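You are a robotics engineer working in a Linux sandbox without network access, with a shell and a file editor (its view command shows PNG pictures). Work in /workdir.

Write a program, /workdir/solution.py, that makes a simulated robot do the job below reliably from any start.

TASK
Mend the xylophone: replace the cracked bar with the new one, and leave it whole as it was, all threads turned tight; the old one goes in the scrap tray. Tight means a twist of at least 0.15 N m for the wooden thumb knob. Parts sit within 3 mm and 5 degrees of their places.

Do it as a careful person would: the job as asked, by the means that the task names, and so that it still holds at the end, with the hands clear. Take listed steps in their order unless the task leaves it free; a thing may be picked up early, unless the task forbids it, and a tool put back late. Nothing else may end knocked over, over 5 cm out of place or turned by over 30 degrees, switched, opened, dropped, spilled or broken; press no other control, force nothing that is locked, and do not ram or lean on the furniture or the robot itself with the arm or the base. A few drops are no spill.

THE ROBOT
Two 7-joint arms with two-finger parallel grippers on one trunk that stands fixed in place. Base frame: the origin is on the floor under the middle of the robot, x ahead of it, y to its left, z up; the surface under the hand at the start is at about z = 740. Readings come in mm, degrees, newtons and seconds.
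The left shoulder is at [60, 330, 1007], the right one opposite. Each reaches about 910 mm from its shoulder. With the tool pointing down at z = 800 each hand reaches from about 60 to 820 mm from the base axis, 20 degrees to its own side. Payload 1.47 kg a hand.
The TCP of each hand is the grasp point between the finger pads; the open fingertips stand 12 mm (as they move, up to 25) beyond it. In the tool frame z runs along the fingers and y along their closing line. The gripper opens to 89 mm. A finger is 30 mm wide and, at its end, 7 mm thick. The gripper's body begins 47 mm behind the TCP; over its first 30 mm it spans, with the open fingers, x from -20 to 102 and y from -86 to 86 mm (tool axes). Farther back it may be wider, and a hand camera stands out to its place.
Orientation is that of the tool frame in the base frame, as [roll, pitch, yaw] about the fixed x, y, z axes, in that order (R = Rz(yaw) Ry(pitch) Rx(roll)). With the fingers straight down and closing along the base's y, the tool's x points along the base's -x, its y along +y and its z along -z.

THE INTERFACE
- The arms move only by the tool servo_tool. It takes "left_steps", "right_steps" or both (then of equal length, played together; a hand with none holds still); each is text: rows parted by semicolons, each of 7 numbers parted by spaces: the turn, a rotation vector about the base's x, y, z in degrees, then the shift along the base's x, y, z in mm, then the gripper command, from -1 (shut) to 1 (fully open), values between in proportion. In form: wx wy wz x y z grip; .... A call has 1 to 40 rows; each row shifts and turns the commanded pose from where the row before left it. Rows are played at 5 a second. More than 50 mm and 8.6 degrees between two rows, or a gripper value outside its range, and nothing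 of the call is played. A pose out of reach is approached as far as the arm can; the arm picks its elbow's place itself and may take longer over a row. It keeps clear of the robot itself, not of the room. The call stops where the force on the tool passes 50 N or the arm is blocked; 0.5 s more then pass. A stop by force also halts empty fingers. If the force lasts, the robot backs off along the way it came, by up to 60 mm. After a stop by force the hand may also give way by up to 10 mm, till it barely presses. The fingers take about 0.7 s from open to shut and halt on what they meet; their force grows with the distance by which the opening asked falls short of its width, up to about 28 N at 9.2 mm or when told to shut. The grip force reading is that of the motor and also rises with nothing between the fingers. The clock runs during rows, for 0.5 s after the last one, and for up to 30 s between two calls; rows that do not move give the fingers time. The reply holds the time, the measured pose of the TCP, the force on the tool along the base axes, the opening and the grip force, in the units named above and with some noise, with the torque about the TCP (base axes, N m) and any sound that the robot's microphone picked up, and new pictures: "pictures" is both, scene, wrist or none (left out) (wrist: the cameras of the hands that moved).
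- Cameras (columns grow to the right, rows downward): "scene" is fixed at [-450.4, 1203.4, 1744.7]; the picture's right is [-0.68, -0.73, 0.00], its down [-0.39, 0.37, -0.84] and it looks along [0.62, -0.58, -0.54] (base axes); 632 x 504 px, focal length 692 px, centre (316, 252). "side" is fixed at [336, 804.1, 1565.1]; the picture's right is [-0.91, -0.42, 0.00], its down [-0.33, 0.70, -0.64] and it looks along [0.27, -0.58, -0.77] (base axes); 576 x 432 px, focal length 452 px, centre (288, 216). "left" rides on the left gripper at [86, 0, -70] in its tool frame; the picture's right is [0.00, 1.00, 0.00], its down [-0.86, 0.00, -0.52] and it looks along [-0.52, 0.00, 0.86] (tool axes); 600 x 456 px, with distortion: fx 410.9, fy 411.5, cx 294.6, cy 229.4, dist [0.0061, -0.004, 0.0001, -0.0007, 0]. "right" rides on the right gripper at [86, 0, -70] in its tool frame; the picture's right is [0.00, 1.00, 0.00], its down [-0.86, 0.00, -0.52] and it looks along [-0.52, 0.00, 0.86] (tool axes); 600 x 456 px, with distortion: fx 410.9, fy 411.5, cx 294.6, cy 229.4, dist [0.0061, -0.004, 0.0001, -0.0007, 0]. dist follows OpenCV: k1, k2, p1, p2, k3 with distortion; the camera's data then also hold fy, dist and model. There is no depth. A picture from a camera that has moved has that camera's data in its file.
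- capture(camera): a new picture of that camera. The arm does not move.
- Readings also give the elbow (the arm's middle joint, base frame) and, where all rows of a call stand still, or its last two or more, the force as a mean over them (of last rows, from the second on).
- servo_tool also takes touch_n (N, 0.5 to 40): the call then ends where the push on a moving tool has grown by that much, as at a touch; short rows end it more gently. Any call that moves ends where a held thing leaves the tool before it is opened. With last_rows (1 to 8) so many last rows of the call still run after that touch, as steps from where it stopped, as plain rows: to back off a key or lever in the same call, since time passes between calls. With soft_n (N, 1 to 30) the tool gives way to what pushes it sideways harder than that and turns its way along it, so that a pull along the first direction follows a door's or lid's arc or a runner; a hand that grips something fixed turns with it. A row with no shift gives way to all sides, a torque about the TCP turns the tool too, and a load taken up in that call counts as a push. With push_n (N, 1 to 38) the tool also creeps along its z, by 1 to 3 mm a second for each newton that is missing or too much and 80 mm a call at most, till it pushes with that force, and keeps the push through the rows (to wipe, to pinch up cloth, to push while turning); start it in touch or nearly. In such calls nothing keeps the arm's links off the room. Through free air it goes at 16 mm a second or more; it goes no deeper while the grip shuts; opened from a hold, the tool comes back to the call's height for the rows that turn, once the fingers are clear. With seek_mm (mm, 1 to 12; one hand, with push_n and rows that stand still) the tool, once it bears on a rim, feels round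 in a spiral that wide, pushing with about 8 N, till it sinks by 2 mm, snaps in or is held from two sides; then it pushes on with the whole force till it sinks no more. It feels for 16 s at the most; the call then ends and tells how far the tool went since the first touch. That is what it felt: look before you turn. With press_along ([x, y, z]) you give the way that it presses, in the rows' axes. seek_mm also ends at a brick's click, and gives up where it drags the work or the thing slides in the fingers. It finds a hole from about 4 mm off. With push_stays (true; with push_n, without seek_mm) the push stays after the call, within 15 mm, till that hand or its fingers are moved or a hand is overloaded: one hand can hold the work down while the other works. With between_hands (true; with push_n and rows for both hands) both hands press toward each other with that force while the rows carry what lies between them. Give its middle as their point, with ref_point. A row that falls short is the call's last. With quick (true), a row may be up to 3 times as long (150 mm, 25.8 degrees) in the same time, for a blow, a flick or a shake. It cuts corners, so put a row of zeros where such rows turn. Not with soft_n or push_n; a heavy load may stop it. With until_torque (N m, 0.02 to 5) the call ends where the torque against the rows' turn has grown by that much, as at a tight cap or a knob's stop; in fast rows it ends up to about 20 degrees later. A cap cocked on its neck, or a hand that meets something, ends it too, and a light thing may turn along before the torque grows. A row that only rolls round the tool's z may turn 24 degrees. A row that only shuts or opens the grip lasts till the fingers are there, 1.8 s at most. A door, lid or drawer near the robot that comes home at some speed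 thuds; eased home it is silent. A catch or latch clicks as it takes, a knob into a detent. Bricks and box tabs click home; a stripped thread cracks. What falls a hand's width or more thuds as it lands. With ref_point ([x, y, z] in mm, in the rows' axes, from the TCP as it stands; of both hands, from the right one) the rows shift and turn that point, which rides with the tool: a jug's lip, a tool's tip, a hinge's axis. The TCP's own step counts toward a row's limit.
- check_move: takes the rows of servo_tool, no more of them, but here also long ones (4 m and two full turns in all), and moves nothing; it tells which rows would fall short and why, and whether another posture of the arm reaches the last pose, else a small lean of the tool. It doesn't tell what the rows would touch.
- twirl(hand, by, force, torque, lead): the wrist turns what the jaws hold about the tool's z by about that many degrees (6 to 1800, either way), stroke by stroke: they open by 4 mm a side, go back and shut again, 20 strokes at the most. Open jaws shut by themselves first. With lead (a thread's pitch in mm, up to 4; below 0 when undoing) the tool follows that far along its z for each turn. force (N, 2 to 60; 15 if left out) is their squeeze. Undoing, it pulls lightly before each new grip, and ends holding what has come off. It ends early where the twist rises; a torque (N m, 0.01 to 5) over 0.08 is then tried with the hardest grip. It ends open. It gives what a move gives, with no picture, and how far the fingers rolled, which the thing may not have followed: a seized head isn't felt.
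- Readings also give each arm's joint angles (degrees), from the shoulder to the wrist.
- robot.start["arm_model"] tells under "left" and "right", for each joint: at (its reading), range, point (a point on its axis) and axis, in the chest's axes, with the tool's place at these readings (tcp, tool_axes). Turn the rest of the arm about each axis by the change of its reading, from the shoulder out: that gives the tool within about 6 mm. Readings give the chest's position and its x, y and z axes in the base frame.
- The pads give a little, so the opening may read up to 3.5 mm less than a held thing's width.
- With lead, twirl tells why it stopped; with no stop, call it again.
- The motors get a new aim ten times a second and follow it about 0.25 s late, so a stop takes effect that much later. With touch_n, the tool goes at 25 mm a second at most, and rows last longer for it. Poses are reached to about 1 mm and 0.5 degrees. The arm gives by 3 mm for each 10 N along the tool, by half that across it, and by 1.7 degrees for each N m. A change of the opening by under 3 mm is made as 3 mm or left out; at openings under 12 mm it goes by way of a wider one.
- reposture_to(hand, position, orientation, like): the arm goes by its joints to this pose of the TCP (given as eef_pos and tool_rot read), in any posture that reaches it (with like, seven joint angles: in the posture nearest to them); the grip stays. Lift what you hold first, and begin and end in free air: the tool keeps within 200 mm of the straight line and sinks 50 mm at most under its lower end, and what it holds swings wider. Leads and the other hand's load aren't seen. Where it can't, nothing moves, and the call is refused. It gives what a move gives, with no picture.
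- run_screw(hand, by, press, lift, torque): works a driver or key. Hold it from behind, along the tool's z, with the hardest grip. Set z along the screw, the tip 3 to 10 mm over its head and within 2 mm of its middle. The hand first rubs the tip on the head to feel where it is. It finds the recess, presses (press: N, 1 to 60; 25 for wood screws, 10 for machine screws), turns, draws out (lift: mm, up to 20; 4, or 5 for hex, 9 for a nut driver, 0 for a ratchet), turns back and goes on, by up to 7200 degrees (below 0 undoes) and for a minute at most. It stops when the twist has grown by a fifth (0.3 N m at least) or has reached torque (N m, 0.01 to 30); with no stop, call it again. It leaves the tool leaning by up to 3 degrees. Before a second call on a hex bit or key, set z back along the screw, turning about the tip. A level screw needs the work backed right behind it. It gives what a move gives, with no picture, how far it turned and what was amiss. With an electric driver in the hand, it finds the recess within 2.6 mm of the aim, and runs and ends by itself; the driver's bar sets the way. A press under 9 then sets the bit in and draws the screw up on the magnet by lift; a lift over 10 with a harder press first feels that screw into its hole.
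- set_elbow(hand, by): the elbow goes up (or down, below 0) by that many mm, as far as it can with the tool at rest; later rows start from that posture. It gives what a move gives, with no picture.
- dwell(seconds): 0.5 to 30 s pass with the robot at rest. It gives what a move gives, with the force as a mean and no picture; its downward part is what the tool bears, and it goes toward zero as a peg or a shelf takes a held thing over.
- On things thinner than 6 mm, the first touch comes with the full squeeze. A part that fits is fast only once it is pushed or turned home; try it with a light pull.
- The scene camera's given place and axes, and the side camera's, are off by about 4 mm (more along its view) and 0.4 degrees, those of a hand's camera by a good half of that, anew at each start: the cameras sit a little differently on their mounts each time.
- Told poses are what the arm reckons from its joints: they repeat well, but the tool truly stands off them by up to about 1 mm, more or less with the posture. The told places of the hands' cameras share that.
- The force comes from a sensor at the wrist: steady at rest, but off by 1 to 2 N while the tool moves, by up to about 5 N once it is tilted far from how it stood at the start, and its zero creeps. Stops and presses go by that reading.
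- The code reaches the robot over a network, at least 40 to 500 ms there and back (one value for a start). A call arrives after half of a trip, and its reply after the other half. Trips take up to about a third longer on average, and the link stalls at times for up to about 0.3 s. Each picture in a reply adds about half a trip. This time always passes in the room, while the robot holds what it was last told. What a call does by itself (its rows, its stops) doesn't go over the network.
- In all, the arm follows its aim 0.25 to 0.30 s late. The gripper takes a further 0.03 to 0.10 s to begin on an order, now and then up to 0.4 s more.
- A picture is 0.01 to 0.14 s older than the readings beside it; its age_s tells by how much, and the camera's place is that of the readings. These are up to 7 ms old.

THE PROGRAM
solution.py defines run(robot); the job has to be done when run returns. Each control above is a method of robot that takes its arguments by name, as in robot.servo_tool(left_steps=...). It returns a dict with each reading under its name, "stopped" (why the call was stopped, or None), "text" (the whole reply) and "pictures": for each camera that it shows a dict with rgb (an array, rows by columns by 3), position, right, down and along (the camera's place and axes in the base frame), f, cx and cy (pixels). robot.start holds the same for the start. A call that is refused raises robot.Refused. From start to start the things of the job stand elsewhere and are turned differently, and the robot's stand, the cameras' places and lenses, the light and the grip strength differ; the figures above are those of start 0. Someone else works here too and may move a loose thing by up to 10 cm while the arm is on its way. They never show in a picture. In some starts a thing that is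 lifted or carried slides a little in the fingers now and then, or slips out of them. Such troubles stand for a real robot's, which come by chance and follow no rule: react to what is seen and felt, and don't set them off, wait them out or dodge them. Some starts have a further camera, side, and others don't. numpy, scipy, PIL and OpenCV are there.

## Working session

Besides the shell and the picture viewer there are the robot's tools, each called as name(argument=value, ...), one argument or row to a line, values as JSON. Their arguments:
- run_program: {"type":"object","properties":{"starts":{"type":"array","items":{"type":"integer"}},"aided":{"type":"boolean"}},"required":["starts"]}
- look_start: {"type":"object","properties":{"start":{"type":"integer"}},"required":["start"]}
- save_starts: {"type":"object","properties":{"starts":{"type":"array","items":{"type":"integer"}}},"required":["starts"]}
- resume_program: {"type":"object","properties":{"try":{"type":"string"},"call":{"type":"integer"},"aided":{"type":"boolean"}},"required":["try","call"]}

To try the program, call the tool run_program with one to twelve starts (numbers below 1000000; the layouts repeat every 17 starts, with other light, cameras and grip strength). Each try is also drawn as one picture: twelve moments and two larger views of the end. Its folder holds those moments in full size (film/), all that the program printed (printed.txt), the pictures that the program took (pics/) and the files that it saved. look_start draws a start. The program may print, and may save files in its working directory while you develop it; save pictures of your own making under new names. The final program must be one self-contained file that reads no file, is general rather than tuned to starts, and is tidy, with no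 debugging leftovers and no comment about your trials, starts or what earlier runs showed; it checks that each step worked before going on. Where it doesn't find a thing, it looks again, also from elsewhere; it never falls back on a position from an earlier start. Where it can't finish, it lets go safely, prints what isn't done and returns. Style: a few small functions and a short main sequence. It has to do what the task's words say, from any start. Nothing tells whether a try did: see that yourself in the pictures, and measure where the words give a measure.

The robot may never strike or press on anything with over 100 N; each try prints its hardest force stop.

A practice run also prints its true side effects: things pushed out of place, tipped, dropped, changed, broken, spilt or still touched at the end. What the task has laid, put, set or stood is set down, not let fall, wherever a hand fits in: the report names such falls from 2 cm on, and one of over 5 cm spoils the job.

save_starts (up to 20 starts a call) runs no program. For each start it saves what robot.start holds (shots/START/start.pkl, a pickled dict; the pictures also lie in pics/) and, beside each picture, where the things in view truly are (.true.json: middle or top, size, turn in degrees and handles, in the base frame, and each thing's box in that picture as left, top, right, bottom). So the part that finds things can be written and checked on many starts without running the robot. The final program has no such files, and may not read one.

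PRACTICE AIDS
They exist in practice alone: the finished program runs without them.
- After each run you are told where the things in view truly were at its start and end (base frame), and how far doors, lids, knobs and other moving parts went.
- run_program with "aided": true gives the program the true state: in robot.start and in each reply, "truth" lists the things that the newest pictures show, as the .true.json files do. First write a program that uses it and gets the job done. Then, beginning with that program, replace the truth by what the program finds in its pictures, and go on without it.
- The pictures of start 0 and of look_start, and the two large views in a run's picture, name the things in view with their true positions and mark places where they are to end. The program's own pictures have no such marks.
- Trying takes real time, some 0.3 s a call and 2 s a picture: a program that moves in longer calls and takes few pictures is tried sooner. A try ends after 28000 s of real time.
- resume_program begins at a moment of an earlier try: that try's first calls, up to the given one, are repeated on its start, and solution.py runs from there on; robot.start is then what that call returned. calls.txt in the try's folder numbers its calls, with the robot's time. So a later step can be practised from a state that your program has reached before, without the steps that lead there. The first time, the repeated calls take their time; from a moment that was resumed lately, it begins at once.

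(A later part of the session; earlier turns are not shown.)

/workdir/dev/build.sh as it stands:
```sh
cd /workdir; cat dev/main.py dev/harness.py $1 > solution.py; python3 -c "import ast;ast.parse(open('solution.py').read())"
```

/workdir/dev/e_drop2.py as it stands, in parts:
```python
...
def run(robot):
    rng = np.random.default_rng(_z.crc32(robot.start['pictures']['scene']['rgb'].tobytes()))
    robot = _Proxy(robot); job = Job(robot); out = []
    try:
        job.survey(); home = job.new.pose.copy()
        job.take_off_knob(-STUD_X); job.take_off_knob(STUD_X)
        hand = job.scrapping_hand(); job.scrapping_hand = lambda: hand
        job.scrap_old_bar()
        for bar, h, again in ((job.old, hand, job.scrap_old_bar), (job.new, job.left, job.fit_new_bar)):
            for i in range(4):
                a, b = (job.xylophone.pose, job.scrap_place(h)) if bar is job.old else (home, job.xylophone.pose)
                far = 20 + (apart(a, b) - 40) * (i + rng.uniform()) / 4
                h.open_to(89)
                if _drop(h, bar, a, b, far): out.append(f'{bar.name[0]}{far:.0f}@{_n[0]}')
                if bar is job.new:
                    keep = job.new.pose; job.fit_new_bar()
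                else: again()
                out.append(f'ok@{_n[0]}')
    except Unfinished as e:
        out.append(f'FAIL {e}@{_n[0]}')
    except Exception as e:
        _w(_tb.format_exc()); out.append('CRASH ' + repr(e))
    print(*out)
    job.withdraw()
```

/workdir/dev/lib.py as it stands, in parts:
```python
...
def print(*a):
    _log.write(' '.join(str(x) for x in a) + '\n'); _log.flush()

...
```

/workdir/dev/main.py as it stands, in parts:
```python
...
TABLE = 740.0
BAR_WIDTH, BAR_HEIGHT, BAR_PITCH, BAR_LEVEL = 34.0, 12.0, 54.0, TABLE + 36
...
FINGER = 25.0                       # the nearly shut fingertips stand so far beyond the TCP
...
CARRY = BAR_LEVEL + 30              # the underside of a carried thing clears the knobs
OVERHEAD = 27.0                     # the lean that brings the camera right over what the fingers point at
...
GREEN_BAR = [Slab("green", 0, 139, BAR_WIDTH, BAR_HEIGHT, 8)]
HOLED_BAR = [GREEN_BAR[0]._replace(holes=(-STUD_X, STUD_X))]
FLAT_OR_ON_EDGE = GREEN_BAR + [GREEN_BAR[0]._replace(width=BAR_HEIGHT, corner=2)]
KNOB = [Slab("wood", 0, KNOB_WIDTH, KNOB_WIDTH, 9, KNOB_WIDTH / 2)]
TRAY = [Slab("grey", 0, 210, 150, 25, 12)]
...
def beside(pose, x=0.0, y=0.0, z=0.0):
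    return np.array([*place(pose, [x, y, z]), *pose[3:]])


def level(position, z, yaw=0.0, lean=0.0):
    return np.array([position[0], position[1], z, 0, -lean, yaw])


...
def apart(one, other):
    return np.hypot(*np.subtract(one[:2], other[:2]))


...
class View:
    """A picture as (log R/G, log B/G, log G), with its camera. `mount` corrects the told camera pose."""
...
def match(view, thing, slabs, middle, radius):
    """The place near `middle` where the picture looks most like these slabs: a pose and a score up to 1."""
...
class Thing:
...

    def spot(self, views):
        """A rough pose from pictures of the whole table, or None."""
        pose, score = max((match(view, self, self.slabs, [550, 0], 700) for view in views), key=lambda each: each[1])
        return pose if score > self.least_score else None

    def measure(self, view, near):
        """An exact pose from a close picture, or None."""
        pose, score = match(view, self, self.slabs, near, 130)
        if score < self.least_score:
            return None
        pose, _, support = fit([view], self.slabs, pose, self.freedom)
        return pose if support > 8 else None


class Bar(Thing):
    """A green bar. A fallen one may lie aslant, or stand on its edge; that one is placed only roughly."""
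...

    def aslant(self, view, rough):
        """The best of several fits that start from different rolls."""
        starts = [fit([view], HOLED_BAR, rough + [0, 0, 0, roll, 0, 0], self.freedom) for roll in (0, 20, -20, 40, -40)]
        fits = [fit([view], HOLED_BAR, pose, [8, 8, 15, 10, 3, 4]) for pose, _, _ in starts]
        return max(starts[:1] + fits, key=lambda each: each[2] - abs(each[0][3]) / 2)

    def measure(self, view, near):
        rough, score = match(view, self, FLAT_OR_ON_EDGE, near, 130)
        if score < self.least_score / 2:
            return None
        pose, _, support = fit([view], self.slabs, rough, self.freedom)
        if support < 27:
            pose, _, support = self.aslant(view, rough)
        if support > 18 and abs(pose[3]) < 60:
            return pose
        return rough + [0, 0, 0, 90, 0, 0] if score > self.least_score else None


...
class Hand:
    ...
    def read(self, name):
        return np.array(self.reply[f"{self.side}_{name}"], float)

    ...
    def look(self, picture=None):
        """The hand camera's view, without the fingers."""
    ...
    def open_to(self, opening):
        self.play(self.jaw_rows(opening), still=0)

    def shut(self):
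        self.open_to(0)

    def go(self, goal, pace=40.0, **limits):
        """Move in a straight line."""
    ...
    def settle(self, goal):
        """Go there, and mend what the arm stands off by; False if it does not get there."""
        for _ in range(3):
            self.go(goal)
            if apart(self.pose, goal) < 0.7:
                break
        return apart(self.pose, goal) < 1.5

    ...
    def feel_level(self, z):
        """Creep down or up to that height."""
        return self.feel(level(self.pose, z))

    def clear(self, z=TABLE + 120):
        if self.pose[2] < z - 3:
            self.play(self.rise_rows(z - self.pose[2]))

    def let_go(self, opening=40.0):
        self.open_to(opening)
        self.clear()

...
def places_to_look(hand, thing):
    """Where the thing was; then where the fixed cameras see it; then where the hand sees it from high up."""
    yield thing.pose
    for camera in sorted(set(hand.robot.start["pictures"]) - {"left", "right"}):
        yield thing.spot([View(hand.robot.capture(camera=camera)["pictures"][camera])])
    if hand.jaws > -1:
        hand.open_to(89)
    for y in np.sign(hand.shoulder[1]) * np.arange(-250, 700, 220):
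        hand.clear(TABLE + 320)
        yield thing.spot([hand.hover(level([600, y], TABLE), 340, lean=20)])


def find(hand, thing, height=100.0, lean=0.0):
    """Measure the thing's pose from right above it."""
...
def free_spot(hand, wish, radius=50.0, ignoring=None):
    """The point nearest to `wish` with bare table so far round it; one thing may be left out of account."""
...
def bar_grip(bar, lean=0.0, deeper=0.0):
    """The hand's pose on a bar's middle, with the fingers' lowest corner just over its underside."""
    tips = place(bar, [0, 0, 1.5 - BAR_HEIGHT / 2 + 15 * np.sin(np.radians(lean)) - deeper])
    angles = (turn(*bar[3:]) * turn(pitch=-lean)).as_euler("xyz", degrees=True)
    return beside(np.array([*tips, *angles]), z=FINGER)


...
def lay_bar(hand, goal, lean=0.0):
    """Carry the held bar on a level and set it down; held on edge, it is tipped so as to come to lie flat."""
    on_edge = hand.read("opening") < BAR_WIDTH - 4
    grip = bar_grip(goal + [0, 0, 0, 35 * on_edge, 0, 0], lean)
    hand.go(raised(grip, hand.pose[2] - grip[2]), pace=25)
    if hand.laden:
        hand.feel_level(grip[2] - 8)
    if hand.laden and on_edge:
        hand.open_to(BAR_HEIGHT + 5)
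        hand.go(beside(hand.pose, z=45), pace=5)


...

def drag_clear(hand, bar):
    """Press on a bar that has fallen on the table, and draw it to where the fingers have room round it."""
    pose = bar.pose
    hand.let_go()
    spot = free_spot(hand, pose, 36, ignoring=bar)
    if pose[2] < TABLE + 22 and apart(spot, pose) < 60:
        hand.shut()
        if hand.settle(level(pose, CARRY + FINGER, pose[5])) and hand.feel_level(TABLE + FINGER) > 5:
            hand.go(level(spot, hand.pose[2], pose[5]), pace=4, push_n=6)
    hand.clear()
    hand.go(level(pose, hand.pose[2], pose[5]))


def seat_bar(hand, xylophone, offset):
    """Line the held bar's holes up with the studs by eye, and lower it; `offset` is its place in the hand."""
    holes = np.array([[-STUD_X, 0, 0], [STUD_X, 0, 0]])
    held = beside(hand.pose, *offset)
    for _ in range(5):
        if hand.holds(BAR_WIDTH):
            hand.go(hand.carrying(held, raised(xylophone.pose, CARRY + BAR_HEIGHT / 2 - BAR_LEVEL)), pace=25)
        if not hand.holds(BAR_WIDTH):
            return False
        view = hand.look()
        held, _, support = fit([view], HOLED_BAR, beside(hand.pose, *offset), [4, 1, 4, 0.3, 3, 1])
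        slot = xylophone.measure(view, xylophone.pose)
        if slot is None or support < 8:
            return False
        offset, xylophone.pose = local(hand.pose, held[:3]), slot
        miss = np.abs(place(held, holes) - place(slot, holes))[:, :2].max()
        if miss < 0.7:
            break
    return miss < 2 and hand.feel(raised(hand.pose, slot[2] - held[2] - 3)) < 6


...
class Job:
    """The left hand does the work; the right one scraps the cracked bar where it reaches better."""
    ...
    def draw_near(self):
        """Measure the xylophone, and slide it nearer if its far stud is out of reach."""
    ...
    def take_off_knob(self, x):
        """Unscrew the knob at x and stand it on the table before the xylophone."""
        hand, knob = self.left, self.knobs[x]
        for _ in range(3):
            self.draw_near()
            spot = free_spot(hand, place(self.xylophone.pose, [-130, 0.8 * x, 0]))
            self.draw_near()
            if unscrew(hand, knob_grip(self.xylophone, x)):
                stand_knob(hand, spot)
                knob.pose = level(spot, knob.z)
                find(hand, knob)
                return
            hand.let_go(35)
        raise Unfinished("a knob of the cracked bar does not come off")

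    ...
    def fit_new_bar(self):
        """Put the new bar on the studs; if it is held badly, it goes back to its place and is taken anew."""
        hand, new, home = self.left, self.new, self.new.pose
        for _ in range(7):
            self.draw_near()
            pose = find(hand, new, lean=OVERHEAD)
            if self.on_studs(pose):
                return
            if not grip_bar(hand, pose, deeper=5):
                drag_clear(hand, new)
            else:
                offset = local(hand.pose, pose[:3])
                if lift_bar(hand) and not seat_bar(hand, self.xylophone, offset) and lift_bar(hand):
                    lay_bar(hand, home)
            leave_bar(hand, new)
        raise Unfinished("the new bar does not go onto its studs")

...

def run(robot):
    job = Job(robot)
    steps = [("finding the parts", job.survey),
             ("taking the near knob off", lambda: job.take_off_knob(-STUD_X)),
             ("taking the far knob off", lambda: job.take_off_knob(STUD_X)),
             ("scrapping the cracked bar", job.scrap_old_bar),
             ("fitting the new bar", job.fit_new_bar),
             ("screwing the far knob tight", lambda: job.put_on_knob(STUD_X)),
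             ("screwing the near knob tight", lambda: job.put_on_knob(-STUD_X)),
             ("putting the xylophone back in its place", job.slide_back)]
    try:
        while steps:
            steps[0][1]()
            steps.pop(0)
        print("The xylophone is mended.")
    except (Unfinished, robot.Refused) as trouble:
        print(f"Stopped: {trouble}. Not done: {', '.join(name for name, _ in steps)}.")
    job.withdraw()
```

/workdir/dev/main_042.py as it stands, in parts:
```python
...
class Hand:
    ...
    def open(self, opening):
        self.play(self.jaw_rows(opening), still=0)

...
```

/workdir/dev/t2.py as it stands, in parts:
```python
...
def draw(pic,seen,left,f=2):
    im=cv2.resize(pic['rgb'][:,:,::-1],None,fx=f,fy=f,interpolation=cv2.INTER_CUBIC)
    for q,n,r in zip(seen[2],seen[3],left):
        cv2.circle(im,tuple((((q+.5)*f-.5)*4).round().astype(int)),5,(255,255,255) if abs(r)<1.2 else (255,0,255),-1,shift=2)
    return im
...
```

View /tmp/m.png

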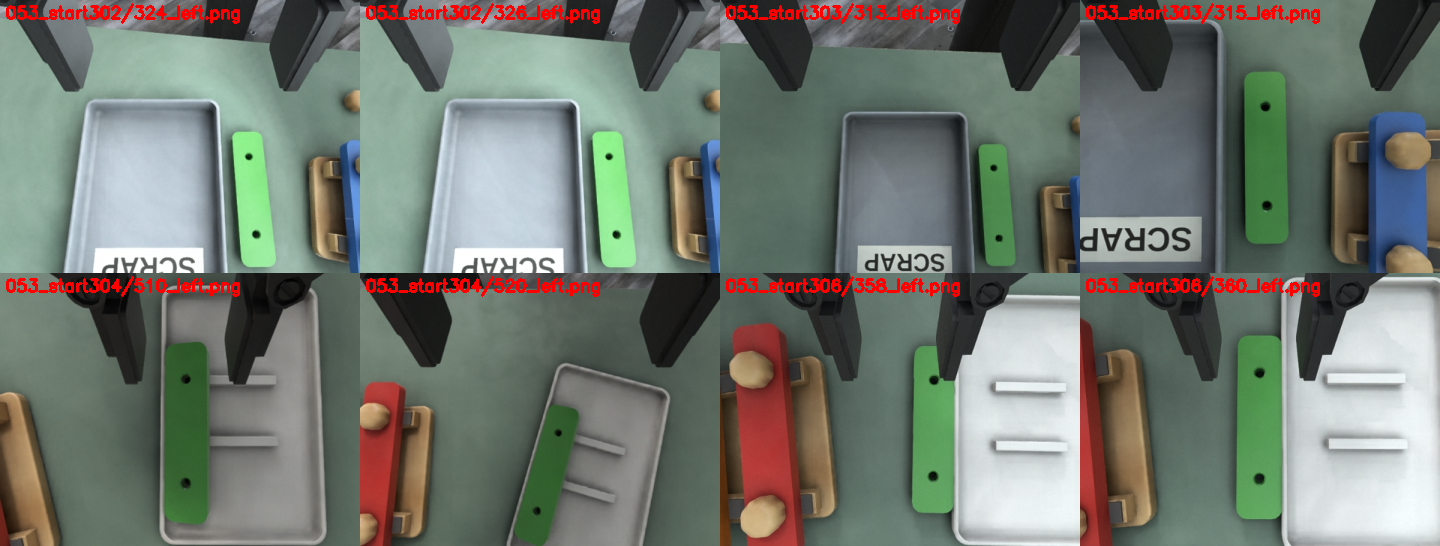

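```bash
cd /workdir; python3 - <<'EOF'
s=open('dev/main.py').read()
def rep(a,b):
    global s
    assert s.count(a)==1,a
    s=s.replace(a,b)
rep('''FLAT_OR_ON_EDGE = GREEN_BAR + [GREEN_BAR[0]._replace(width=BAR_HEIGHT, corner=2)]
''','''BAR_ON_EDGE = [GREEN_BAR[0]._replace(width=BAR_HEIGHT + 4, corner=2)]
''')
rep('''    def spot(self, views):
        """A rough pose from pictures of the whole table, or None."""
        pose, score = max((match(view, self, self.slabs, [550, 0], 700) for view in views), key=lambda each: each[1])
''','''    def glimpse(self, view, near, radius):
        """A rough pose and its score."""
        return match(view, self, self.slabs, near, radius)

    def spot(self, views):
        """A rough pose from pictures of the whole table, or None."""
        pose, score = max((self.glimpse(view, [550, 0], 700) for view in views), key=lambda each: each[1])
''')
rep('''        pose, score = match(view, self, self.slabs, near, 130)
''','''        pose, score = self.glimpse(view, near, 130)
''')
rep('''    def aslant(self, view, rough):
''','''    def glimpse(self, view, near, radius):
        flat = match(view, self, GREEN_BAR, near, radius)
        if flat[1] > self.least_score:
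            return flat
        return max(flat, match(view, self, BAR_ON_EDGE, near, radius), key=lambda each: each[1])

    def aslant(self, view, rough):
''')
rep('''        rough, score = match(view, self, FLAT_OR_ON_EDGE, near, 130)
''','''        rough, score = self.glimpse(view, near, 130)
''')
rep('''    on_edge = hand.read("opening") < BAR_WIDTH - 4
    grip = bar_grip(goal + [0, 0, 0, 35 * on_edge, 0, 0], lean)
''','''    on_edge = hand.read("opening") < BAR_WIDTH - 4
    tip = 35 * on_edge * np.copysign(1, goal[1] - hand.shoulder[1])
    grip = bar_grip(beside(goal, y=tip / 2) + [0, 0, 0, tip, 0, 0], lean)
''')
a=s.index('def drag_clear'); b=s.index('def seat_bar')
s=s[:a]+'''def drag_clear(hand, bar, home=None):
    """Press on a fallen bar, and draw it to where the fingers have room: over the table, or home in its tray."""
    pose = bar.pose
    hand.let_go()
    in_tray = home is not None and apart(pose, home) < 60
    spot = home if in_tray else free_spot(hand, pose, 42, ignoring=bar)
    hand.shut()
    if hand.settle(level(pose, TABLE + 120, pose[5])) and pose[2] < TABLE + 22 and apart(spot, pose) < 80:
        hand.go(level(pose, CARRY + FINGER, pose[5]))
        if hand.feel_level(TABLE + FINGER) > 5:
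            hand.go(level(spot, hand.pose[2], pose[5]), pace=4, push_n=6)
    hand.clear()


'''+s[b:]
rep('''                drag_clear(hand, new)
''','''                drag_clear(hand, new, home)
''')
rep('''            self.draw_near()
            pose = find(hand, new, lean=OVERHEAD)
''','''            hand.open_to(89)
            self.draw_near()
            pose = find(hand, new, lean=OVERHEAD)
''')
open('dev/main.py','w').write(s)

t=open('dev/e_drop2.py').read()
t=t.replace("for i in range(4):","N = 2 if bar is job.old else 6\n            for i in rng.permutation(N):").replace("(i + rng.uniform()) / 4","(i + rng.uniform()) / N * (0.7 if bar is job.old else 1)")
t=t.replace("keep = job.new.pose; job.fit_new_bar()","_fit(job, home)")
t=t.replace("def run(robot):","""def _fit(job, home):
    real = job.new.pose; job.new.pose = home; draw = job.draw_near
    def once():
        job.new.pose = real; del job.draw_near; draw()
    job.draw_near = once
    job.fit_new_bar()
def run(robot):""")
open('dev/e_drop2.py','w').write(t)
EOF
cat > dev/t_edge.py <<'EOF'
import sys,json,glob,numpy as np
from PIL import Image
sys.path.insert(0,'dev'); from main import *
np.set_printoptions(precision=0,suppress=True)
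for p,near in [('053_start309/pics/463',[640,190]),('053_start301/pics/544',[615,150]),('053_start300/pics/514',[530,200]),('053_start305/pics/515',[635,130]),('053_start306/pics/337',[645,520]),('053_start308/pics/395',[610,50]),('053_start302/pics/188',[690,100]),('053_start304/pics/369',[630,290])]:
    f=glob.glob(f'runs/{p}_*.png')[0]; d=json.load(open(f[:-3]+'json')); d['rgb']=np.array(Image.open(f).convert('RGB'))
    v=View(d); b=Bar('b')
    print(p,[ (lambda r:(r[0],round(float(r[1]),2)))(match(v,b,s,np.array(near),130)) for s in (GREEN_BAR,BAR_ON_EDGE)], b.measure(v,np.array(near)))
EOF
python3 dev/t_edge.py
```

```text
053_start309/pics/463 [(array([658., 318., 765.,   0.,   0., -12.]), 0.0), (array([647., 208., 765.,   0.,   0.,  -6.]), 0.74)] [647. 208. 765.  90.   0.  -6.]
053_start301/pics/544 [(array([741., 150., 765.,   0.,   0., -42.]), 0.02), (array([617., 185., 765.,   0.,   0.,   0.]), 0.94)] [617. 185. 765.  90.   0.   0.]
053_start300/pics/514 [(array([528., 260., 765.,   0.,   0.,  -6.]), 0.79), (array([528., 262., 765.,   0.,   0.,  -6.]), 0.64)] [528. 260. 765.  90.   0.  -6.]
053_start305/pics/515 [(array([648., 152., 765.,   0.,   0.,   0.]), 0.78), (array([626., 141., 765.,   0.,   0.,   0.]), 0.53)] [637. 147. 789.  48.   0.  -0.]
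053_start306/pics/337 [(array([649., 549., 765.,   0.,   0.,   0.]), 0.28), (array([649., 553., 765.,   0.,   0.,  -6.]), 0.83)] [649. 553. 765.  90.   0.  -6.]
053_start308/pics/395 [(array([617., 112., 765.,   0.,   0.,   0.]), 0.59), (array([588., 118., 765.,   0.,   0.,   0.]), 0.73)] [617. 112. 765.  90.   0.   0.]
053_start302/pics/188 [(array([683., 120., 765.,   0.,   0.,   0.]), 0.76), (array([672., 131., 765.,   0.,   0.,   0.]), 0.47)] [690. 117. 780.  38.   0.   1.]
053_start304/pics/369 [(array([630., 294., 765.,   0.,   0., -12.]), 0.79), (array([628., 288., 765.,   0.,   0., -18.]), 0.62)] [630. 296. 757.   3.   0. -16.]
```

```bash
cd /workdir; ls shots | tr '\n' ' '; cat > dev/t_spot.py <<'EOF'
import sys,json,glob,pickle,numpy as np
sys.path.insert(0,'dev'); from main import *
np.set_printoptions(precision=0,suppress=True)
class R: pass
for d in sorted(glob.glob('shots/*'),key=lambda p:int(p.split('/')[1])):
    r=R(); r.start=pickle.load(open(d+'/start.pkl','rb')); j=Job(r)
    views=[h.look(r.start['pictures'][h.side]) for h in (j.left,j.right)]+[View(r.start['pictures']['scene'])]
    j.old.pose=j.xylophone.spot(views)
    if j.old.pose is None: print(d,'noxyl'); continue
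    j.new.far_limit=j.old.pose[0]+125
    res=[j.new.glimpse(v,[550,0],700) for v in views]
    best=max(res,key=lambda e:e[1])
    T=[t for f in glob.glob(d+'/pics/*true.json') for t in (lambda x:x if isinstance(x,list) else x.get('things',[]))(json.load(open(f))) if t['name']=='new bar']
    c=T[0]['centre'] if T else best[0]
    print(d[6:],'%.0f'%apart(best[0],c),*['%.2f%s'%(s,'' if apart(p,c)<40 else 'x') for p,s in res],end=' | ')
EOF
python3 dev/t_spot.py
```

```text
0 1 10 11 12 13 14 15 16 2 3 4 5 6 7 8 9 0 4 0.99 0.14x 0.94 | 1 9 0.19x 0.00x 0.99 | 2 12 0.72 0.13x 0.59 | 3 14 0.65 0.19x 0.58 | 4 12 0.93 0.00x 0.88 | 5 19 0.99 0.11x 1.00 | 6 8 0.38 0.12x 1.00 | 7 10 0.91 0.24x 0.97 | 8 9 0.99 0.14x 0.99 | 9 7 0.23x 0.12x 0.94 | 10 310 0.28x 0.37x 0.00x | 11 10 0.96 0.23x 1.00 | 12 9 0.75 0.25x 0.99 | 13 10 0.35x 0.11x 1.00 | 14 9 0.96 0.00x 0.47x | 15 5 1.00 0.35x 0.97 | 16 11 0.85 0.10x 0.73 | 
```

```bash
cd /workdir; python3 - <<'EOF'
s=open('dev/main.py').read()
a='''        flat = match(view, self, GREEN_BAR, near, radius)
        if flat[1] > self.least_score:
            return flat
        return max(flat, match(view, self, BAR_ON_EDGE, near, radius), key=lambda each: each[1])
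'''
assert a in s
s=s.replace(a,'''        """Flat or on edge; the thin shape is more easily met by chance, so it counts for less."""
        pose, score = match(view, self, BAR_ON_EDGE, near, radius)
        return max(match(view, self, GREEN_BAR, near, radius), (pose, 0.7 * score), key=lambda each: each[1])
''')
open('dev/main.py','w').write(s)
EOF
python3 dev/t_spot.py; echo; python3 dev/t_edge.py | sed 's/\[(.*)\]//'; sh dev/build.sh dev/e_drop2.py
```

```text
0 4 0.99 0.10x 0.94 | 1 9 0.19x 0.00x 0.99 | 2 12 0.72 0.09x 0.59 | 3 14 0.65 0.19x 0.58 | 4 12 0.93 0.00x 0.88 | 5 19 0.99 0.08x 1.00 | 6 8 0.38 0.08x 1.00 | 7 10 0.91 0.17x 0.97 | 8 9 0.99 0.10x 0.99 | 9 7 0.16x 0.09x 0.94 | 10 10 0.27 0.26x 0.00x | 11 10 0.96 0.16x 1.00 | 12 9 0.75 0.25x 0.99 | 13 10 0.29x 0.08x 1.00 | 14 9 0.96 0.00x 0.47x | 15 5 1.00 0.29x 0.97 | 16 11 0.85 0.07x 0.73 | 
053_start309/pics/463  [647. 208. 765.  90.   0.  -6.]
053_start301/pics/544  [617. 185. 765.  90.   0.   0.]
053_start300/pics/514  [528. 260. 765.  90.   0.  -6.]
053_start305/pics/515  [637. 147. 789.  48.   0.  -0.]
053_start306/pics/337  [649. 553. 765.  90.   0.  -6.]
053_start308/pics/395  [617. 112. 765.  90.   0.   0.]
053_start302/pics/188  [690. 117. 780.  38.   0.   1.]
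053_start304/pics/369  [630. 296. 757.   3.   0. -16.]
```

run_program(
  starts=[302,303,304,306,307,309,310,311],
)

```text
start 302: the program ran to its end; ended at 1094 s after 495 calls; force stops 0; side effects: none; picture: runs/054_start302/film.png
truly, at the start (base frame, mm): toy xylophone middle [711.0, 184.0, 765.0], turned -90.0 degrees; red bar middle [711.0, 292.0, 776.0], turned -90.0 degrees; orange bar middle [711.0, 238.0, 776.0], turned -90.0 degrees; yellow bar middle [711.0, 184.0, 776.0], turned -90.0 degrees; new bar middle [710.0, 469.0, 758.0], turned -100.0 degrees; blue bar middle [711.0, 76.0, 776.0], turned -90.0 degrees; wooden thumb knob middle [662.0, 292.0, 790.0], turned -90.0 degrees; wooden thumb knob middle [761.0, 292.0, 790.0], turned -90.0 degrees; wooden thumb knob middle [665.0, 238.0, 790.0], turned -90.0 degrees; wooden thumb knob middle [758.0, 238.0, 790.0], turned -90.0 degrees; wooden thumb knob middle [668.0, 184.0, 790.0], turned -90.0 degrees; wooden thumb knob middle [755.0, 184.0, 790.0], turned -90.0 degrees; wooden thumb knob middle [671.0, 130.0, 790.0], turned -90.0 degrees; wooden thumb knob middle [752.0, 130.0, 790.0], turned -90.0 degrees; wooden thumb knob middle [674.0, 76.0, 790.0], turned -90.0 degrees; wooden thumb knob middle [749.0, 76.0, 790.0], turned -90.0 degrees
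truly, at the end (base frame, mm): toy xylophone middle [691.0, 190.0, 765.0], turned -90.0 degrees; red bar middle [691.0, 298.0, 776.0], turned -90.0 degrees; orange bar middle [691.0, 244.0, 776.0], turned -90.0 degrees; yellow bar middle [691.0, 190.0, 776.0], turned -90.0 degrees; new bar middle [714.0, 483.0, 754.0], turned 79.0 degrees; blue bar middle [691.0, 82.0, 776.0], turned -90.0 degrees; wooden thumb knob middle [641.0, 297.0, 790.0], turned -90.0 degrees; wooden thumb knob middle [741.0, 298.0, 790.0], turned -90.0 degrees; wooden thumb knob middle [644.0, 243.0, 790.0], turned -90.0 degrees; wooden thumb knob middle [738.0, 244.0, 790.0], turned -90.0 degrees; wooden thumb knob middle [648.0, 189.0, 790.0], turned -90.0 degrees; wooden thumb knob middle [735.0, 190.0, 790.0], turned -90.0 degrees; wooden thumb knob middle [562.0, 105.0, 748.0], turned 52.0 degrees; wooden thumb knob middle [562.0, 169.0, 748.0], turned 54.0 degrees; wooden thumb knob middle [654.0, 81.0, 790.0], turned -90.0 degrees; wooden thumb knob middle [728.0, 82.0, 790.0], turned -90.0 degrees
c44@145 ok@169 c126@182 ok@202 n263@215 ok@262 n39@275 ok@301 n170@315 ok@342 n80@355 FAIL the new bar does not go onto its studs@493

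start 303: the program ran to its end; ended at 931 s after 454 calls; force stops 1, the hardest at 50 N; side effects: none; picture: runs/054_start303/film.png
truly, at the start (base frame, mm): toy xylophone middle [535.0, 78.0, 765.0], turned -90.0 degrees; red bar middle [535.0, 186.0, 776.0], turned -90.0 degrees; orange bar middle [535.0, 132.0, 776.0], turned -90.0 degrees; yellow bar middle [535.0, 78.0, 776.0], turned -90.0 degrees; new bar middle [531.0, 380.0, 758.0], turned -74.0 degrees; blue bar middle [535.0, -30.0, 776.0], turned -90.0 degrees; wooden thumb knob middle [485.0, 186.0, 790.0], turned -90.0 degrees; wooden thumb knob middle [584.0, 186.0, 790.0], turned -90.0 degrees; wooden thumb knob middle [488.0, 132.0, 790.0], turned -90.0 degrees; wooden thumb knob middle [581.0, 132.0, 790.0], turned -90.0 degrees; wooden thumb knob middle [491.0, 78.0, 790.0], turned -90.0 degrees; wooden thumb knob middle [578.0, 78.0, 790.0], turned -90.0 degrees; wooden thumb knob middle [494.0, 24.0, 790.0], turned -90.0 degrees; wooden thumb knob middle [575.0, 24.0, 790.0], turned -90.0 degrees; wooden thumb knob middle [497.0, -30.0, 790.0], turned -90.0 degrees; wooden thumb knob middle [572.0, -30.0, 790.0], turned -90.0 degrees
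truly, at the end (base frame, mm): toy xylophone middle [536.0, 70.0, 765.0], turned -90.0 degrees; red bar middle [536.0, 178.0, 776.0], turned -90.0 degrees; orange bar middle [536.0, 124.0, 776.0], turned -90.0 degrees; yellow bar middle [536.0, 70.0, 776.0], turned -90.0 degrees; new bar middle [527.0, 433.0, 754.0], turned 112.0 degrees; blue bar middle [536.0, -38.0, 776.0], turned -90.0 degrees; wooden thumb knob middle [486.0, 177.0, 790.0], turned -90.0 degrees; wooden thumb knob middle [585.0, 178.0, 790.0], turned -90.0 degrees; wooden thumb knob middle [489.0, 123.0, 790.0], turned -90.0 degrees; wooden thumb knob middle [582.0, 124.0, 790.0], turned -90.0 degrees; wooden thumb knob middle [492.0, 69.0, 790.0], turned -90.0 degrees; wooden thumb knob middle [579.0, 70.0, 790.0], turned -90.0 degrees; wooden thumb knob middle [405.0, -8.0, 748.0], turned 51.0 degrees; wooden thumb knob middle [404.0, 55.0, 748.0], turned 39.0 degrees; wooden thumb knob middle [499.0, -39.0, 790.0], turned -90.0 degrees; wooden thumb knob middle [573.0, -38.0, 790.0], turned -90.0 degrees
A part slipped out of the left hand.
A part slipped out of the left hand.
A part slipped out of the left hand.
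A part slipped out of the left hand.
A part slipped out of the left hand.
c140@137 ok@159 c46@171 ok@197 n274@209 ok@270 n27@283 FAIL the new bar does not go onto its studs@452

start 304: the program ran to its end; ended at 892 s after 482 calls; force stops 0; side effects: none; picture: runs/054_start304/film.png
truly, at the start (base frame, mm): toy xylophone middle [641.0, 43.0, 765.0], turned -90.0 degrees; red bar middle [641.0, 151.0, 776.0], turned -90.0 degrees; orange bar middle [641.0, 97.0, 776.0], turned -90.0 degrees; yellow bar middle [641.0, 43.0, 776.0], turned -90.0 degrees; new bar middle [626.0, 341.0, 758.0], turned -106.0 degrees; blue bar middle [641.0, -65.0, 776.0], turned -90.0 degrees; wooden thumb knob middle [591.0, 151.0, 790.0], turned -90.0 degrees; wooden thumb knob middle [690.0, 151.0, 790.0], turned -90.0 degrees; wooden thumb knob middle [594.0, 97.0, 790.0], turned -90.0 degrees; wooden thumb knob middle [687.0, 97.0, 790.0], turned -90.0 degrees; wooden thumb knob middle [597.0, 43.0, 790.0], turned -90.0 degrees; wooden thumb knob middle [684.0, 43.0, 790.0], turned -90.0 degrees; wooden thumb knob middle [600.0, -11.0, 790.0], turned -90.0 degrees; wooden thumb knob middle [681.0, -11.0, 790.0], turned -90.0 degrees; wooden thumb knob middle [603.0, -65.0, 790.0], turned -90.0 degrees; wooden thumb knob middle [678.0, -65.0, 790.0], turned -90.0 degrees
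truly, at the end (base frame, mm): toy xylophone middle [633.0, 46.0, 765.0], turned -90.0 degrees; red bar middle [633.0, 154.0, 776.0], turned -90.0 degrees; orange bar middle [633.0, 100.0, 776.0], turned -90.0 degrees; yellow bar middle [633.0, 46.0, 776.0], turned -90.0 degrees; new bar middle [633.0, -7.0, 776.0], turned -90.0 degrees; blue bar middle [633.0, -62.0, 776.0], turned -90.0 degrees; wooden thumb knob middle [584.0, 154.0, 790.0], turned -90.0 degrees; wooden thumb knob middle [683.0, 154.0, 790.0], turned -90.0 degrees; wooden thumb knob middle [587.0, 100.0, 790.0], turned -90.0 degrees; wooden thumb knob middle [680.0, 100.0, 790.0], turned -90.0 degrees; wooden thumb knob middle [590.0, 46.0, 790.0], turned -90.0 degrees; wooden thumb knob middle [677.0, 46.0, 790.0], turned -90.0 degrees; wooden thumb knob middle [504.0, -38.0, 748.0], turned 53.0 degrees; wooden thumb knob middle [506.0, 24.0, 748.0], turned 41.0 degrees; wooden thumb knob middle [596.0, -62.0, 790.0], turned -90.0 degrees; wooden thumb knob middle [671.0, -62.0, 790.0], turned -90.0 degrees
c80@156 ok@179 c116@192 ok@215 n115@228 ok@250 n242@264 ok@309 n211@322 ok@345 n319@358 ok@381 n170@394 ok@442 n46@457 ok@479

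start 306: the program ran to its end; ended at 1281 s after 580 calls; force stops 0; side effects: none; picture: runs/054_start306/film.png
truly, at the start (base frame, mm): toy xylophone middle [641.0, 255.0, 765.0], turned -90.0 degrees; red bar middle [641.0, 363.0, 776.0], turned -90.0 degrees; orange bar middle [641.0, 309.0, 776.0], turned -90.0 degrees; yellow bar middle [641.0, 255.0, 776.0], turned -90.0 degrees; new bar middle [647.0, 557.0, 758.0], turned -98.0 degrees; blue bar middle [641.0, 147.0, 776.0], turned -90.0 degrees; wooden thumb knob middle [591.0, 363.0, 790.0], turned -90.0 degrees; wooden thumb knob middle [690.0, 363.0, 790.0], turned -90.0 degrees; wooden thumb knob middle [594.0, 309.0, 790.0], turned -90.0 degrees; wooden thumb knob middle [687.0, 309.0, 790.0], turned -90.0 degrees; wooden thumb knob middle [597.0, 255.0, 790.0], turned -90.0 degrees; wooden thumb knob middle [684.0, 255.0, 790.0], turned -90.0 degrees; wooden thumb knob middle [600.0, 201.0, 790.0], turned -90.0 degrees; wooden thumb knob middle [681.0, 201.0, 790.0], turned -90.0 degrees; wooden thumb knob middle [603.0, 147.0, 790.0], turned -90.0 degrees; wooden thumb knob middle [678.0, 147.0, 790.0], turned -90.0 degrees
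truly, at the end (base frame, mm): toy xylophone middle [642.0, 253.0, 765.0], turned -90.0 degrees; red bar middle [641.0, 361.0, 776.0], turned -90.0 degrees; orange bar middle [641.0, 307.0, 776.0], turned -90.0 degrees; yellow bar middle [642.0, 253.0, 776.0], turned -90.0 degrees; new bar middle [642.0, 199.0, 776.0], turned -90.0 degrees; blue bar middle [642.0, 145.0, 776.0], turned -90.0 degrees; wooden thumb knob middle [591.0, 361.0, 790.0], turned -90.0 degrees; wooden thumb knob middle [691.0, 361.0, 790.0], turned -90.0 degrees; wooden thumb knob middle [595.0, 307.0, 790.0], turned -90.0 degrees; wooden thumb knob middle [688.0, 307.0, 790.0], turned -90.0 degrees; wooden thumb knob middle [598.0, 253.0, 790.0], turned -90.0 degrees; wooden thumb knob middle [685.0, 253.0, 790.0], turned -90.0 degrees; wooden thumb knob middle [511.0, 170.0, 748.0], turned 57.0 degrees; wooden thumb knob middle [511.0, 235.0, 748.0], turned 48.0 degrees; wooden thumb knob middle [605.0, 145.0, 790.0], turned -90.0 degrees; wooden thumb knob middle [679.0, 145.0, 790.0], turned -90.0 degrees
A part slipped out of the left hand.
A part slipped out of the left hand.
A part slipped out of the left hand.
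A part slipped out of the left hand.
c105@140 ok@160 c57@172 ok@196 n30@208 ok@278 n167@291 ok@417 n231@430 FAIL the new bar does not go onto its studs@578

start 307: the program ran to its end; ended at 891 s after 449 calls; force stops 0; side effects: none; picture: runs/054_start307/film.png
truly, at the start (base frame, mm): toy xylophone middle [676.0, 78.0, 765.0], turned -90.0 degrees; red bar middle [676.0, 186.0, 776.0], turned -90.0 degrees; orange bar middle [676.0, 132.0, 776.0], turned -90.0 degrees; yellow bar middle [676.0, 78.0, 776.0], turned -90.0 degrees; new bar middle [668.0, 365.0, 758.0], turned -100.0 degrees; blue bar middle [676.0, -30.0, 776.0], turned -90.0 degrees; wooden thumb knob middle [626.0, 186.0, 790.0], turned -90.0 degrees; wooden thumb knob middle [726.0, 186.0, 790.0], turned -90.0 degrees; wooden thumb knob middle [629.0, 132.0, 790.0], turned -90.0 degrees; wooden thumb knob middle [723.0, 132.0, 790.0], turned -90.0 degrees; wooden thumb knob middle [632.0, 78.0, 790.0], turned -90.0 degrees; wooden thumb knob middle [719.0, 78.0, 790.0], turned -90.0 degrees; wooden thumb knob middle [636.0, 24.0, 790.0], turned -90.0 degrees; wooden thumb knob middle [716.0, 24.0, 790.0], turned -90.0 degrees; wooden thumb knob middle [639.0, -30.0, 790.0], turned -90.0 degrees; wooden thumb knob middle [713.0, -30.0, 790.0], turned -90.0 degrees
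truly, at the end (base frame, mm): toy xylophone middle [655.0, 91.0, 765.0], turned -89.0 degrees; red bar middle [653.0, 199.0, 776.0], turned -89.0 degrees; orange bar middle [654.0, 145.0, 776.0], turned -89.0 degrees; yellow bar middle [655.0, 91.0, 776.0], turned -89.0 degrees; new bar middle [654.0, 261.0, 746.0], turned -89.0 degrees; blue bar middle [656.0, -17.0, 776.0], turned -89.0 degrees; wooden thumb knob middle [604.0, 198.0, 790.0], turned -89.0 degrees; wooden thumb knob middle [703.0, 199.0, 790.0], turned -89.0 degrees; wooden thumb knob middle [607.0, 144.0, 790.0], turned -89.0 degrees; wooden thumb knob middle [701.0, 145.0, 790.0], turned -89.0 degrees; wooden thumb knob middle [611.0, 90.0, 790.0], turned -89.0 degrees; wooden thumb knob middle [698.0, 91.0, 790.0], turned -89.0 degrees; wooden thumb knob middle [524.0, 2.0, 748.0], turned 36.0 degrees; wooden thumb knob middle [525.0, 68.0, 748.0], turned 47.0 degrees; wooden thumb knob middle [619.0, -18.0, 790.0], turned -89.0 degrees; wooden thumb knob middle [693.0, -17.0, 790.0], turned -89.0 degrees
c51@160 ok@190 c100@203 ok@248 n115@260 ok@307 n155@322 FAIL the new bar does not go onto its studs@447

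start 309: the program ran to its end; ended at 1367 s after 668 calls; force stops 0; side effects: none; picture: runs/054_start309/film.png
truly, at the start (base frame, mm): toy xylophone middle [638.0, 117.0, 765.0], turned -98.0 degrees; red bar middle [652.0, 224.0, 776.0], turned -98.0 degrees; orange bar middle [645.0, 171.0, 776.0], turned -98.0 degrees; yellow bar middle [638.0, 117.0, 776.0], turned -98.0 degrees; new bar middle [640.0, 405.0, 758.0], turned -94.0 degrees; blue bar middle [623.0, 10.0, 776.0], turned -98.0 degrees; wooden thumb knob middle [603.0, 231.0, 790.0], turned -98.0 degrees; wooden thumb knob middle [701.0, 218.0, 790.0], turned -98.0 degrees; wooden thumb knob middle [599.0, 177.0, 790.0], turned -98.0 degrees; wooden thumb knob middle [691.0, 164.0, 790.0], turned -98.0 degrees; wooden thumb knob middle [594.0, 123.0, 790.0], turned -98.0 degrees; wooden thumb knob middle [681.0, 111.0, 790.0], turned -98.0 degrees; wooden thumb knob middle [590.0, 69.0, 790.0], turned -98.0 degrees; wooden thumb knob middle [670.0, 58.0, 790.0], turned -98.0 degrees; wooden thumb knob middle [586.0, 15.0, 790.0], turned -98.0 degrees; wooden thumb knob middle [660.0, 5.0, 790.0], turned -98.0 degrees
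truly, at the end (base frame, mm): toy xylophone middle [637.0, 127.0, 765.0], turned -97.0 degrees; red bar middle [650.0, 234.0, 776.0], turned -97.0 degrees; orange bar middle [644.0, 180.0, 776.0], turned -97.0 degrees; yellow bar middle [637.0, 127.0, 776.0], turned -97.0 degrees; new bar middle [632.0, 74.0, 776.0], turned -97.0 degrees; blue bar middle [624.0, 19.0, 776.0], turned -97.0 degrees; wooden thumb knob middle [601.0, 240.0, 790.0], turned -97.0 degrees; wooden thumb knob middle [700.0, 228.0, 790.0], turned -97.0 degrees; wooden thumb knob middle [598.0, 186.0, 790.0], turned -97.0 degrees; wooden thumb knob middle [690.0, 175.0, 790.0], turned -97.0 degrees; wooden thumb knob middle [594.0, 132.0, 790.0], turned -97.0 degrees; wooden thumb knob middle [681.0, 121.0, 790.0], turned -97.0 degrees; wooden thumb knob middle [498.0, 50.0, 748.0], turned 41.0 degrees; wooden thumb knob middle [506.0, 114.0, 748.0], turned 46.0 degrees; wooden thumb knob middle [587.0, 24.0, 790.0], turned -97.0 degrees; wooden thumb knob middle [661.0, 15.0, 790.0], turned -97.0 degrees
c45@149 ok@174 c146@186 ok@211 n155@223 ok@247 n290@260 ok@353 n97@366 ok@391 n226@404 ok@507 n197@520 ok@566 n27@579 ok@665

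start 310: the program ran to its end; ended at 896 s after 453 calls; force stops 0; side effects: none; picture: runs/054_start310/film.png
truly, at the start (base frame, mm): toy xylophone middle [570.0, 113.0, 765.0], turned -90.0 degrees; red bar middle [570.0, 221.0, 776.0], turned -90.0 degrees; orange bar middle [570.0, 167.0, 776.0], turned -90.0 degrees; yellow bar middle [570.0, 113.0, 776.0], turned -90.0 degrees; new bar middle [576.0, 410.0, 758.0], turned -98.0 degrees; blue bar middle [570.0, 5.0, 776.0], turned -90.0 degrees; wooden thumb knob middle [520.0, 221.0, 790.0], turned -90.0 degrees; wooden thumb knob middle [620.0, 221.0, 790.0], turned -90.0 degrees; wooden thumb knob middle [523.0, 167.0, 790.0], turned -90.0 degrees; wooden thumb knob middle [617.0, 167.0, 790.0], turned -90.0 degrees; wooden thumb knob middle [526.0, 113.0, 790.0], turned -90.0 degrees; wooden thumb knob middle [613.0, 113.0, 790.0], turned -90.0 degrees; wooden thumb knob middle [530.0, 59.0, 790.0], turned -90.0 degrees; wooden thumb knob middle [610.0, 59.0, 790.0], turned -90.0 degrees; wooden thumb knob middle [533.0, 5.0, 790.0], turned -90.0 degrees; wooden thumb knob middle [607.0, 5.0, 790.0], turned -90.0 degrees
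truly, at the end (base frame, mm): toy xylophone middle [570.0, 115.0, 765.0], turned -90.0 degrees; red bar middle [570.0, 223.0, 776.0], turned -90.0 degrees; orange bar middle [570.0, 169.0, 776.0], turned -90.0 degrees; yellow bar middle [570.0, 115.0, 776.0], turned -90.0 degrees; new bar middle [571.0, 62.0, 776.0], turned 90.0 degrees; blue bar middle [570.0, 7.0, 776.0], turned -90.0 degrees; wooden thumb knob middle [520.0, 223.0, 790.0], turned -90.0 degrees; wooden thumb knob middle [620.0, 223.0, 790.0], turned -90.0 degrees; wooden thumb knob middle [523.0, 169.0, 790.0], turned -90.0 degrees; wooden thumb knob middle [617.0, 169.0, 790.0], turned -90.0 degrees; wooden thumb knob middle [526.0, 115.0, 790.0], turned -90.0 degrees; wooden thumb knob middle [613.0, 115.0, 790.0], turned -90.0 degrees; wooden thumb knob middle [441.0, 28.0, 748.0], turned 38.0 degrees; wooden thumb knob middle [440.0, 93.0, 748.0], turned 46.0 degrees; wooden thumb knob middle [533.0, 7.0, 790.0], turned -90.0 degrees; wooden thumb knob middle [607.0, 7.0, 790.0], turned -90.0 degrees
A part slipped out of the left hand.
A part slipped out of the left hand.
A part slipped out of the left hand.
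c82@137 ok@171 ok@188 n98@202 ok@249 ok@265 n202@278 ok@300 n47@313 ok@358 n275@371 ok@416 n313@429 ok@450

start 311: the program ran to its end; ended at 1121 s after 575 calls; force stops 0; side effects: none; picture: runs/054_start311/film.png
truly, at the start (base frame, mm): toy xylophone middle [641.0, 113.0, 765.0], turned -90.0 degrees; red bar middle [641.0, 221.0, 776.0], turned -90.0 degrees; orange bar middle [641.0, 167.0, 776.0], turned -90.0 degrees; yellow bar middle [641.0, 113.0, 776.0], turned -90.0 degrees; new bar middle [630.0, 398.0, 758.0], turned -92.0 degrees; blue bar middle [641.0, 5.0, 776.0], turned -90.0 degrees; wooden thumb knob middle [591.0, 221.0, 790.0], turned -90.0 degrees; wooden thumb knob middle [690.0, 221.0, 790.0], turned -90.0 degrees; wooden thumb knob middle [594.0, 167.0, 790.0], turned -90.0 degrees; wooden thumb knob middle [687.0, 167.0, 790.0], turned -90.0 degrees; wooden thumb knob middle [597.0, 113.0, 790.0], turned -90.0 degrees; wooden thumb knob middle [684.0, 113.0, 790.0], turned -90.0 degrees; wooden thumb knob middle [600.0, 59.0, 790.0], turned -90.0 degrees; wooden thumb knob middle [681.0, 59.0, 790.0], turned -90.0 degrees; wooden thumb knob middle [603.0, 5.0, 790.0], turned -90.0 degrees; wooden thumb knob middle [678.0, 5.0, 790.0], turned -90.0 degrees
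truly, at the end (base frame, mm): toy xylophone middle [641.0, 115.0, 765.0], turned -90.0 degrees; red bar middle [641.0, 223.0, 776.0], turned -90.0 degrees; orange bar middle [641.0, 169.0, 776.0], turned -90.0 degrees; yellow bar middle [641.0, 115.0, 776.0], turned -90.0 degrees; new bar middle [641.0, 61.0, 776.0], turned -90.0 degrees; blue bar middle [641.0, 7.0, 776.0], turned -90.0 degrees; wooden thumb knob middle [691.0, 223.0, 790.0], turned -90.0 degrees; wooden thumb knob middle [594.0, 169.0, 790.0], turned -90.0 degrees; wooden thumb knob middle [687.0, 169.0, 790.0], turned -90.0 degrees; wooden thumb knob middle [597.0, 115.0, 790.0], turned -90.0 degrees; wooden thumb knob middle [684.0, 115.0, 790.0], turned -90.0 degrees; wooden thumb knob middle [512.0, 26.0, 748.0], turned 42.0 degrees; wooden thumb knob middle [511.0, 92.0, 748.0], turned 48.0 degrees; wooden thumb knob middle [604.0, 7.0, 790.0], turned -90.0 degrees; wooden thumb knob middle [678.0, 7.0, 790.0], turned -90.0 degrees; cracked bar middle [623.0, -190.0, 750.0], turned 85.0 degrees
c100@148 ok@190 c65@203 ok@227 n249@241 ok@292 n180@305 ok@352 n96@365 ok@411 n167@424 ok@467 n30@480 ok@512 n316@525 ok@572
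```

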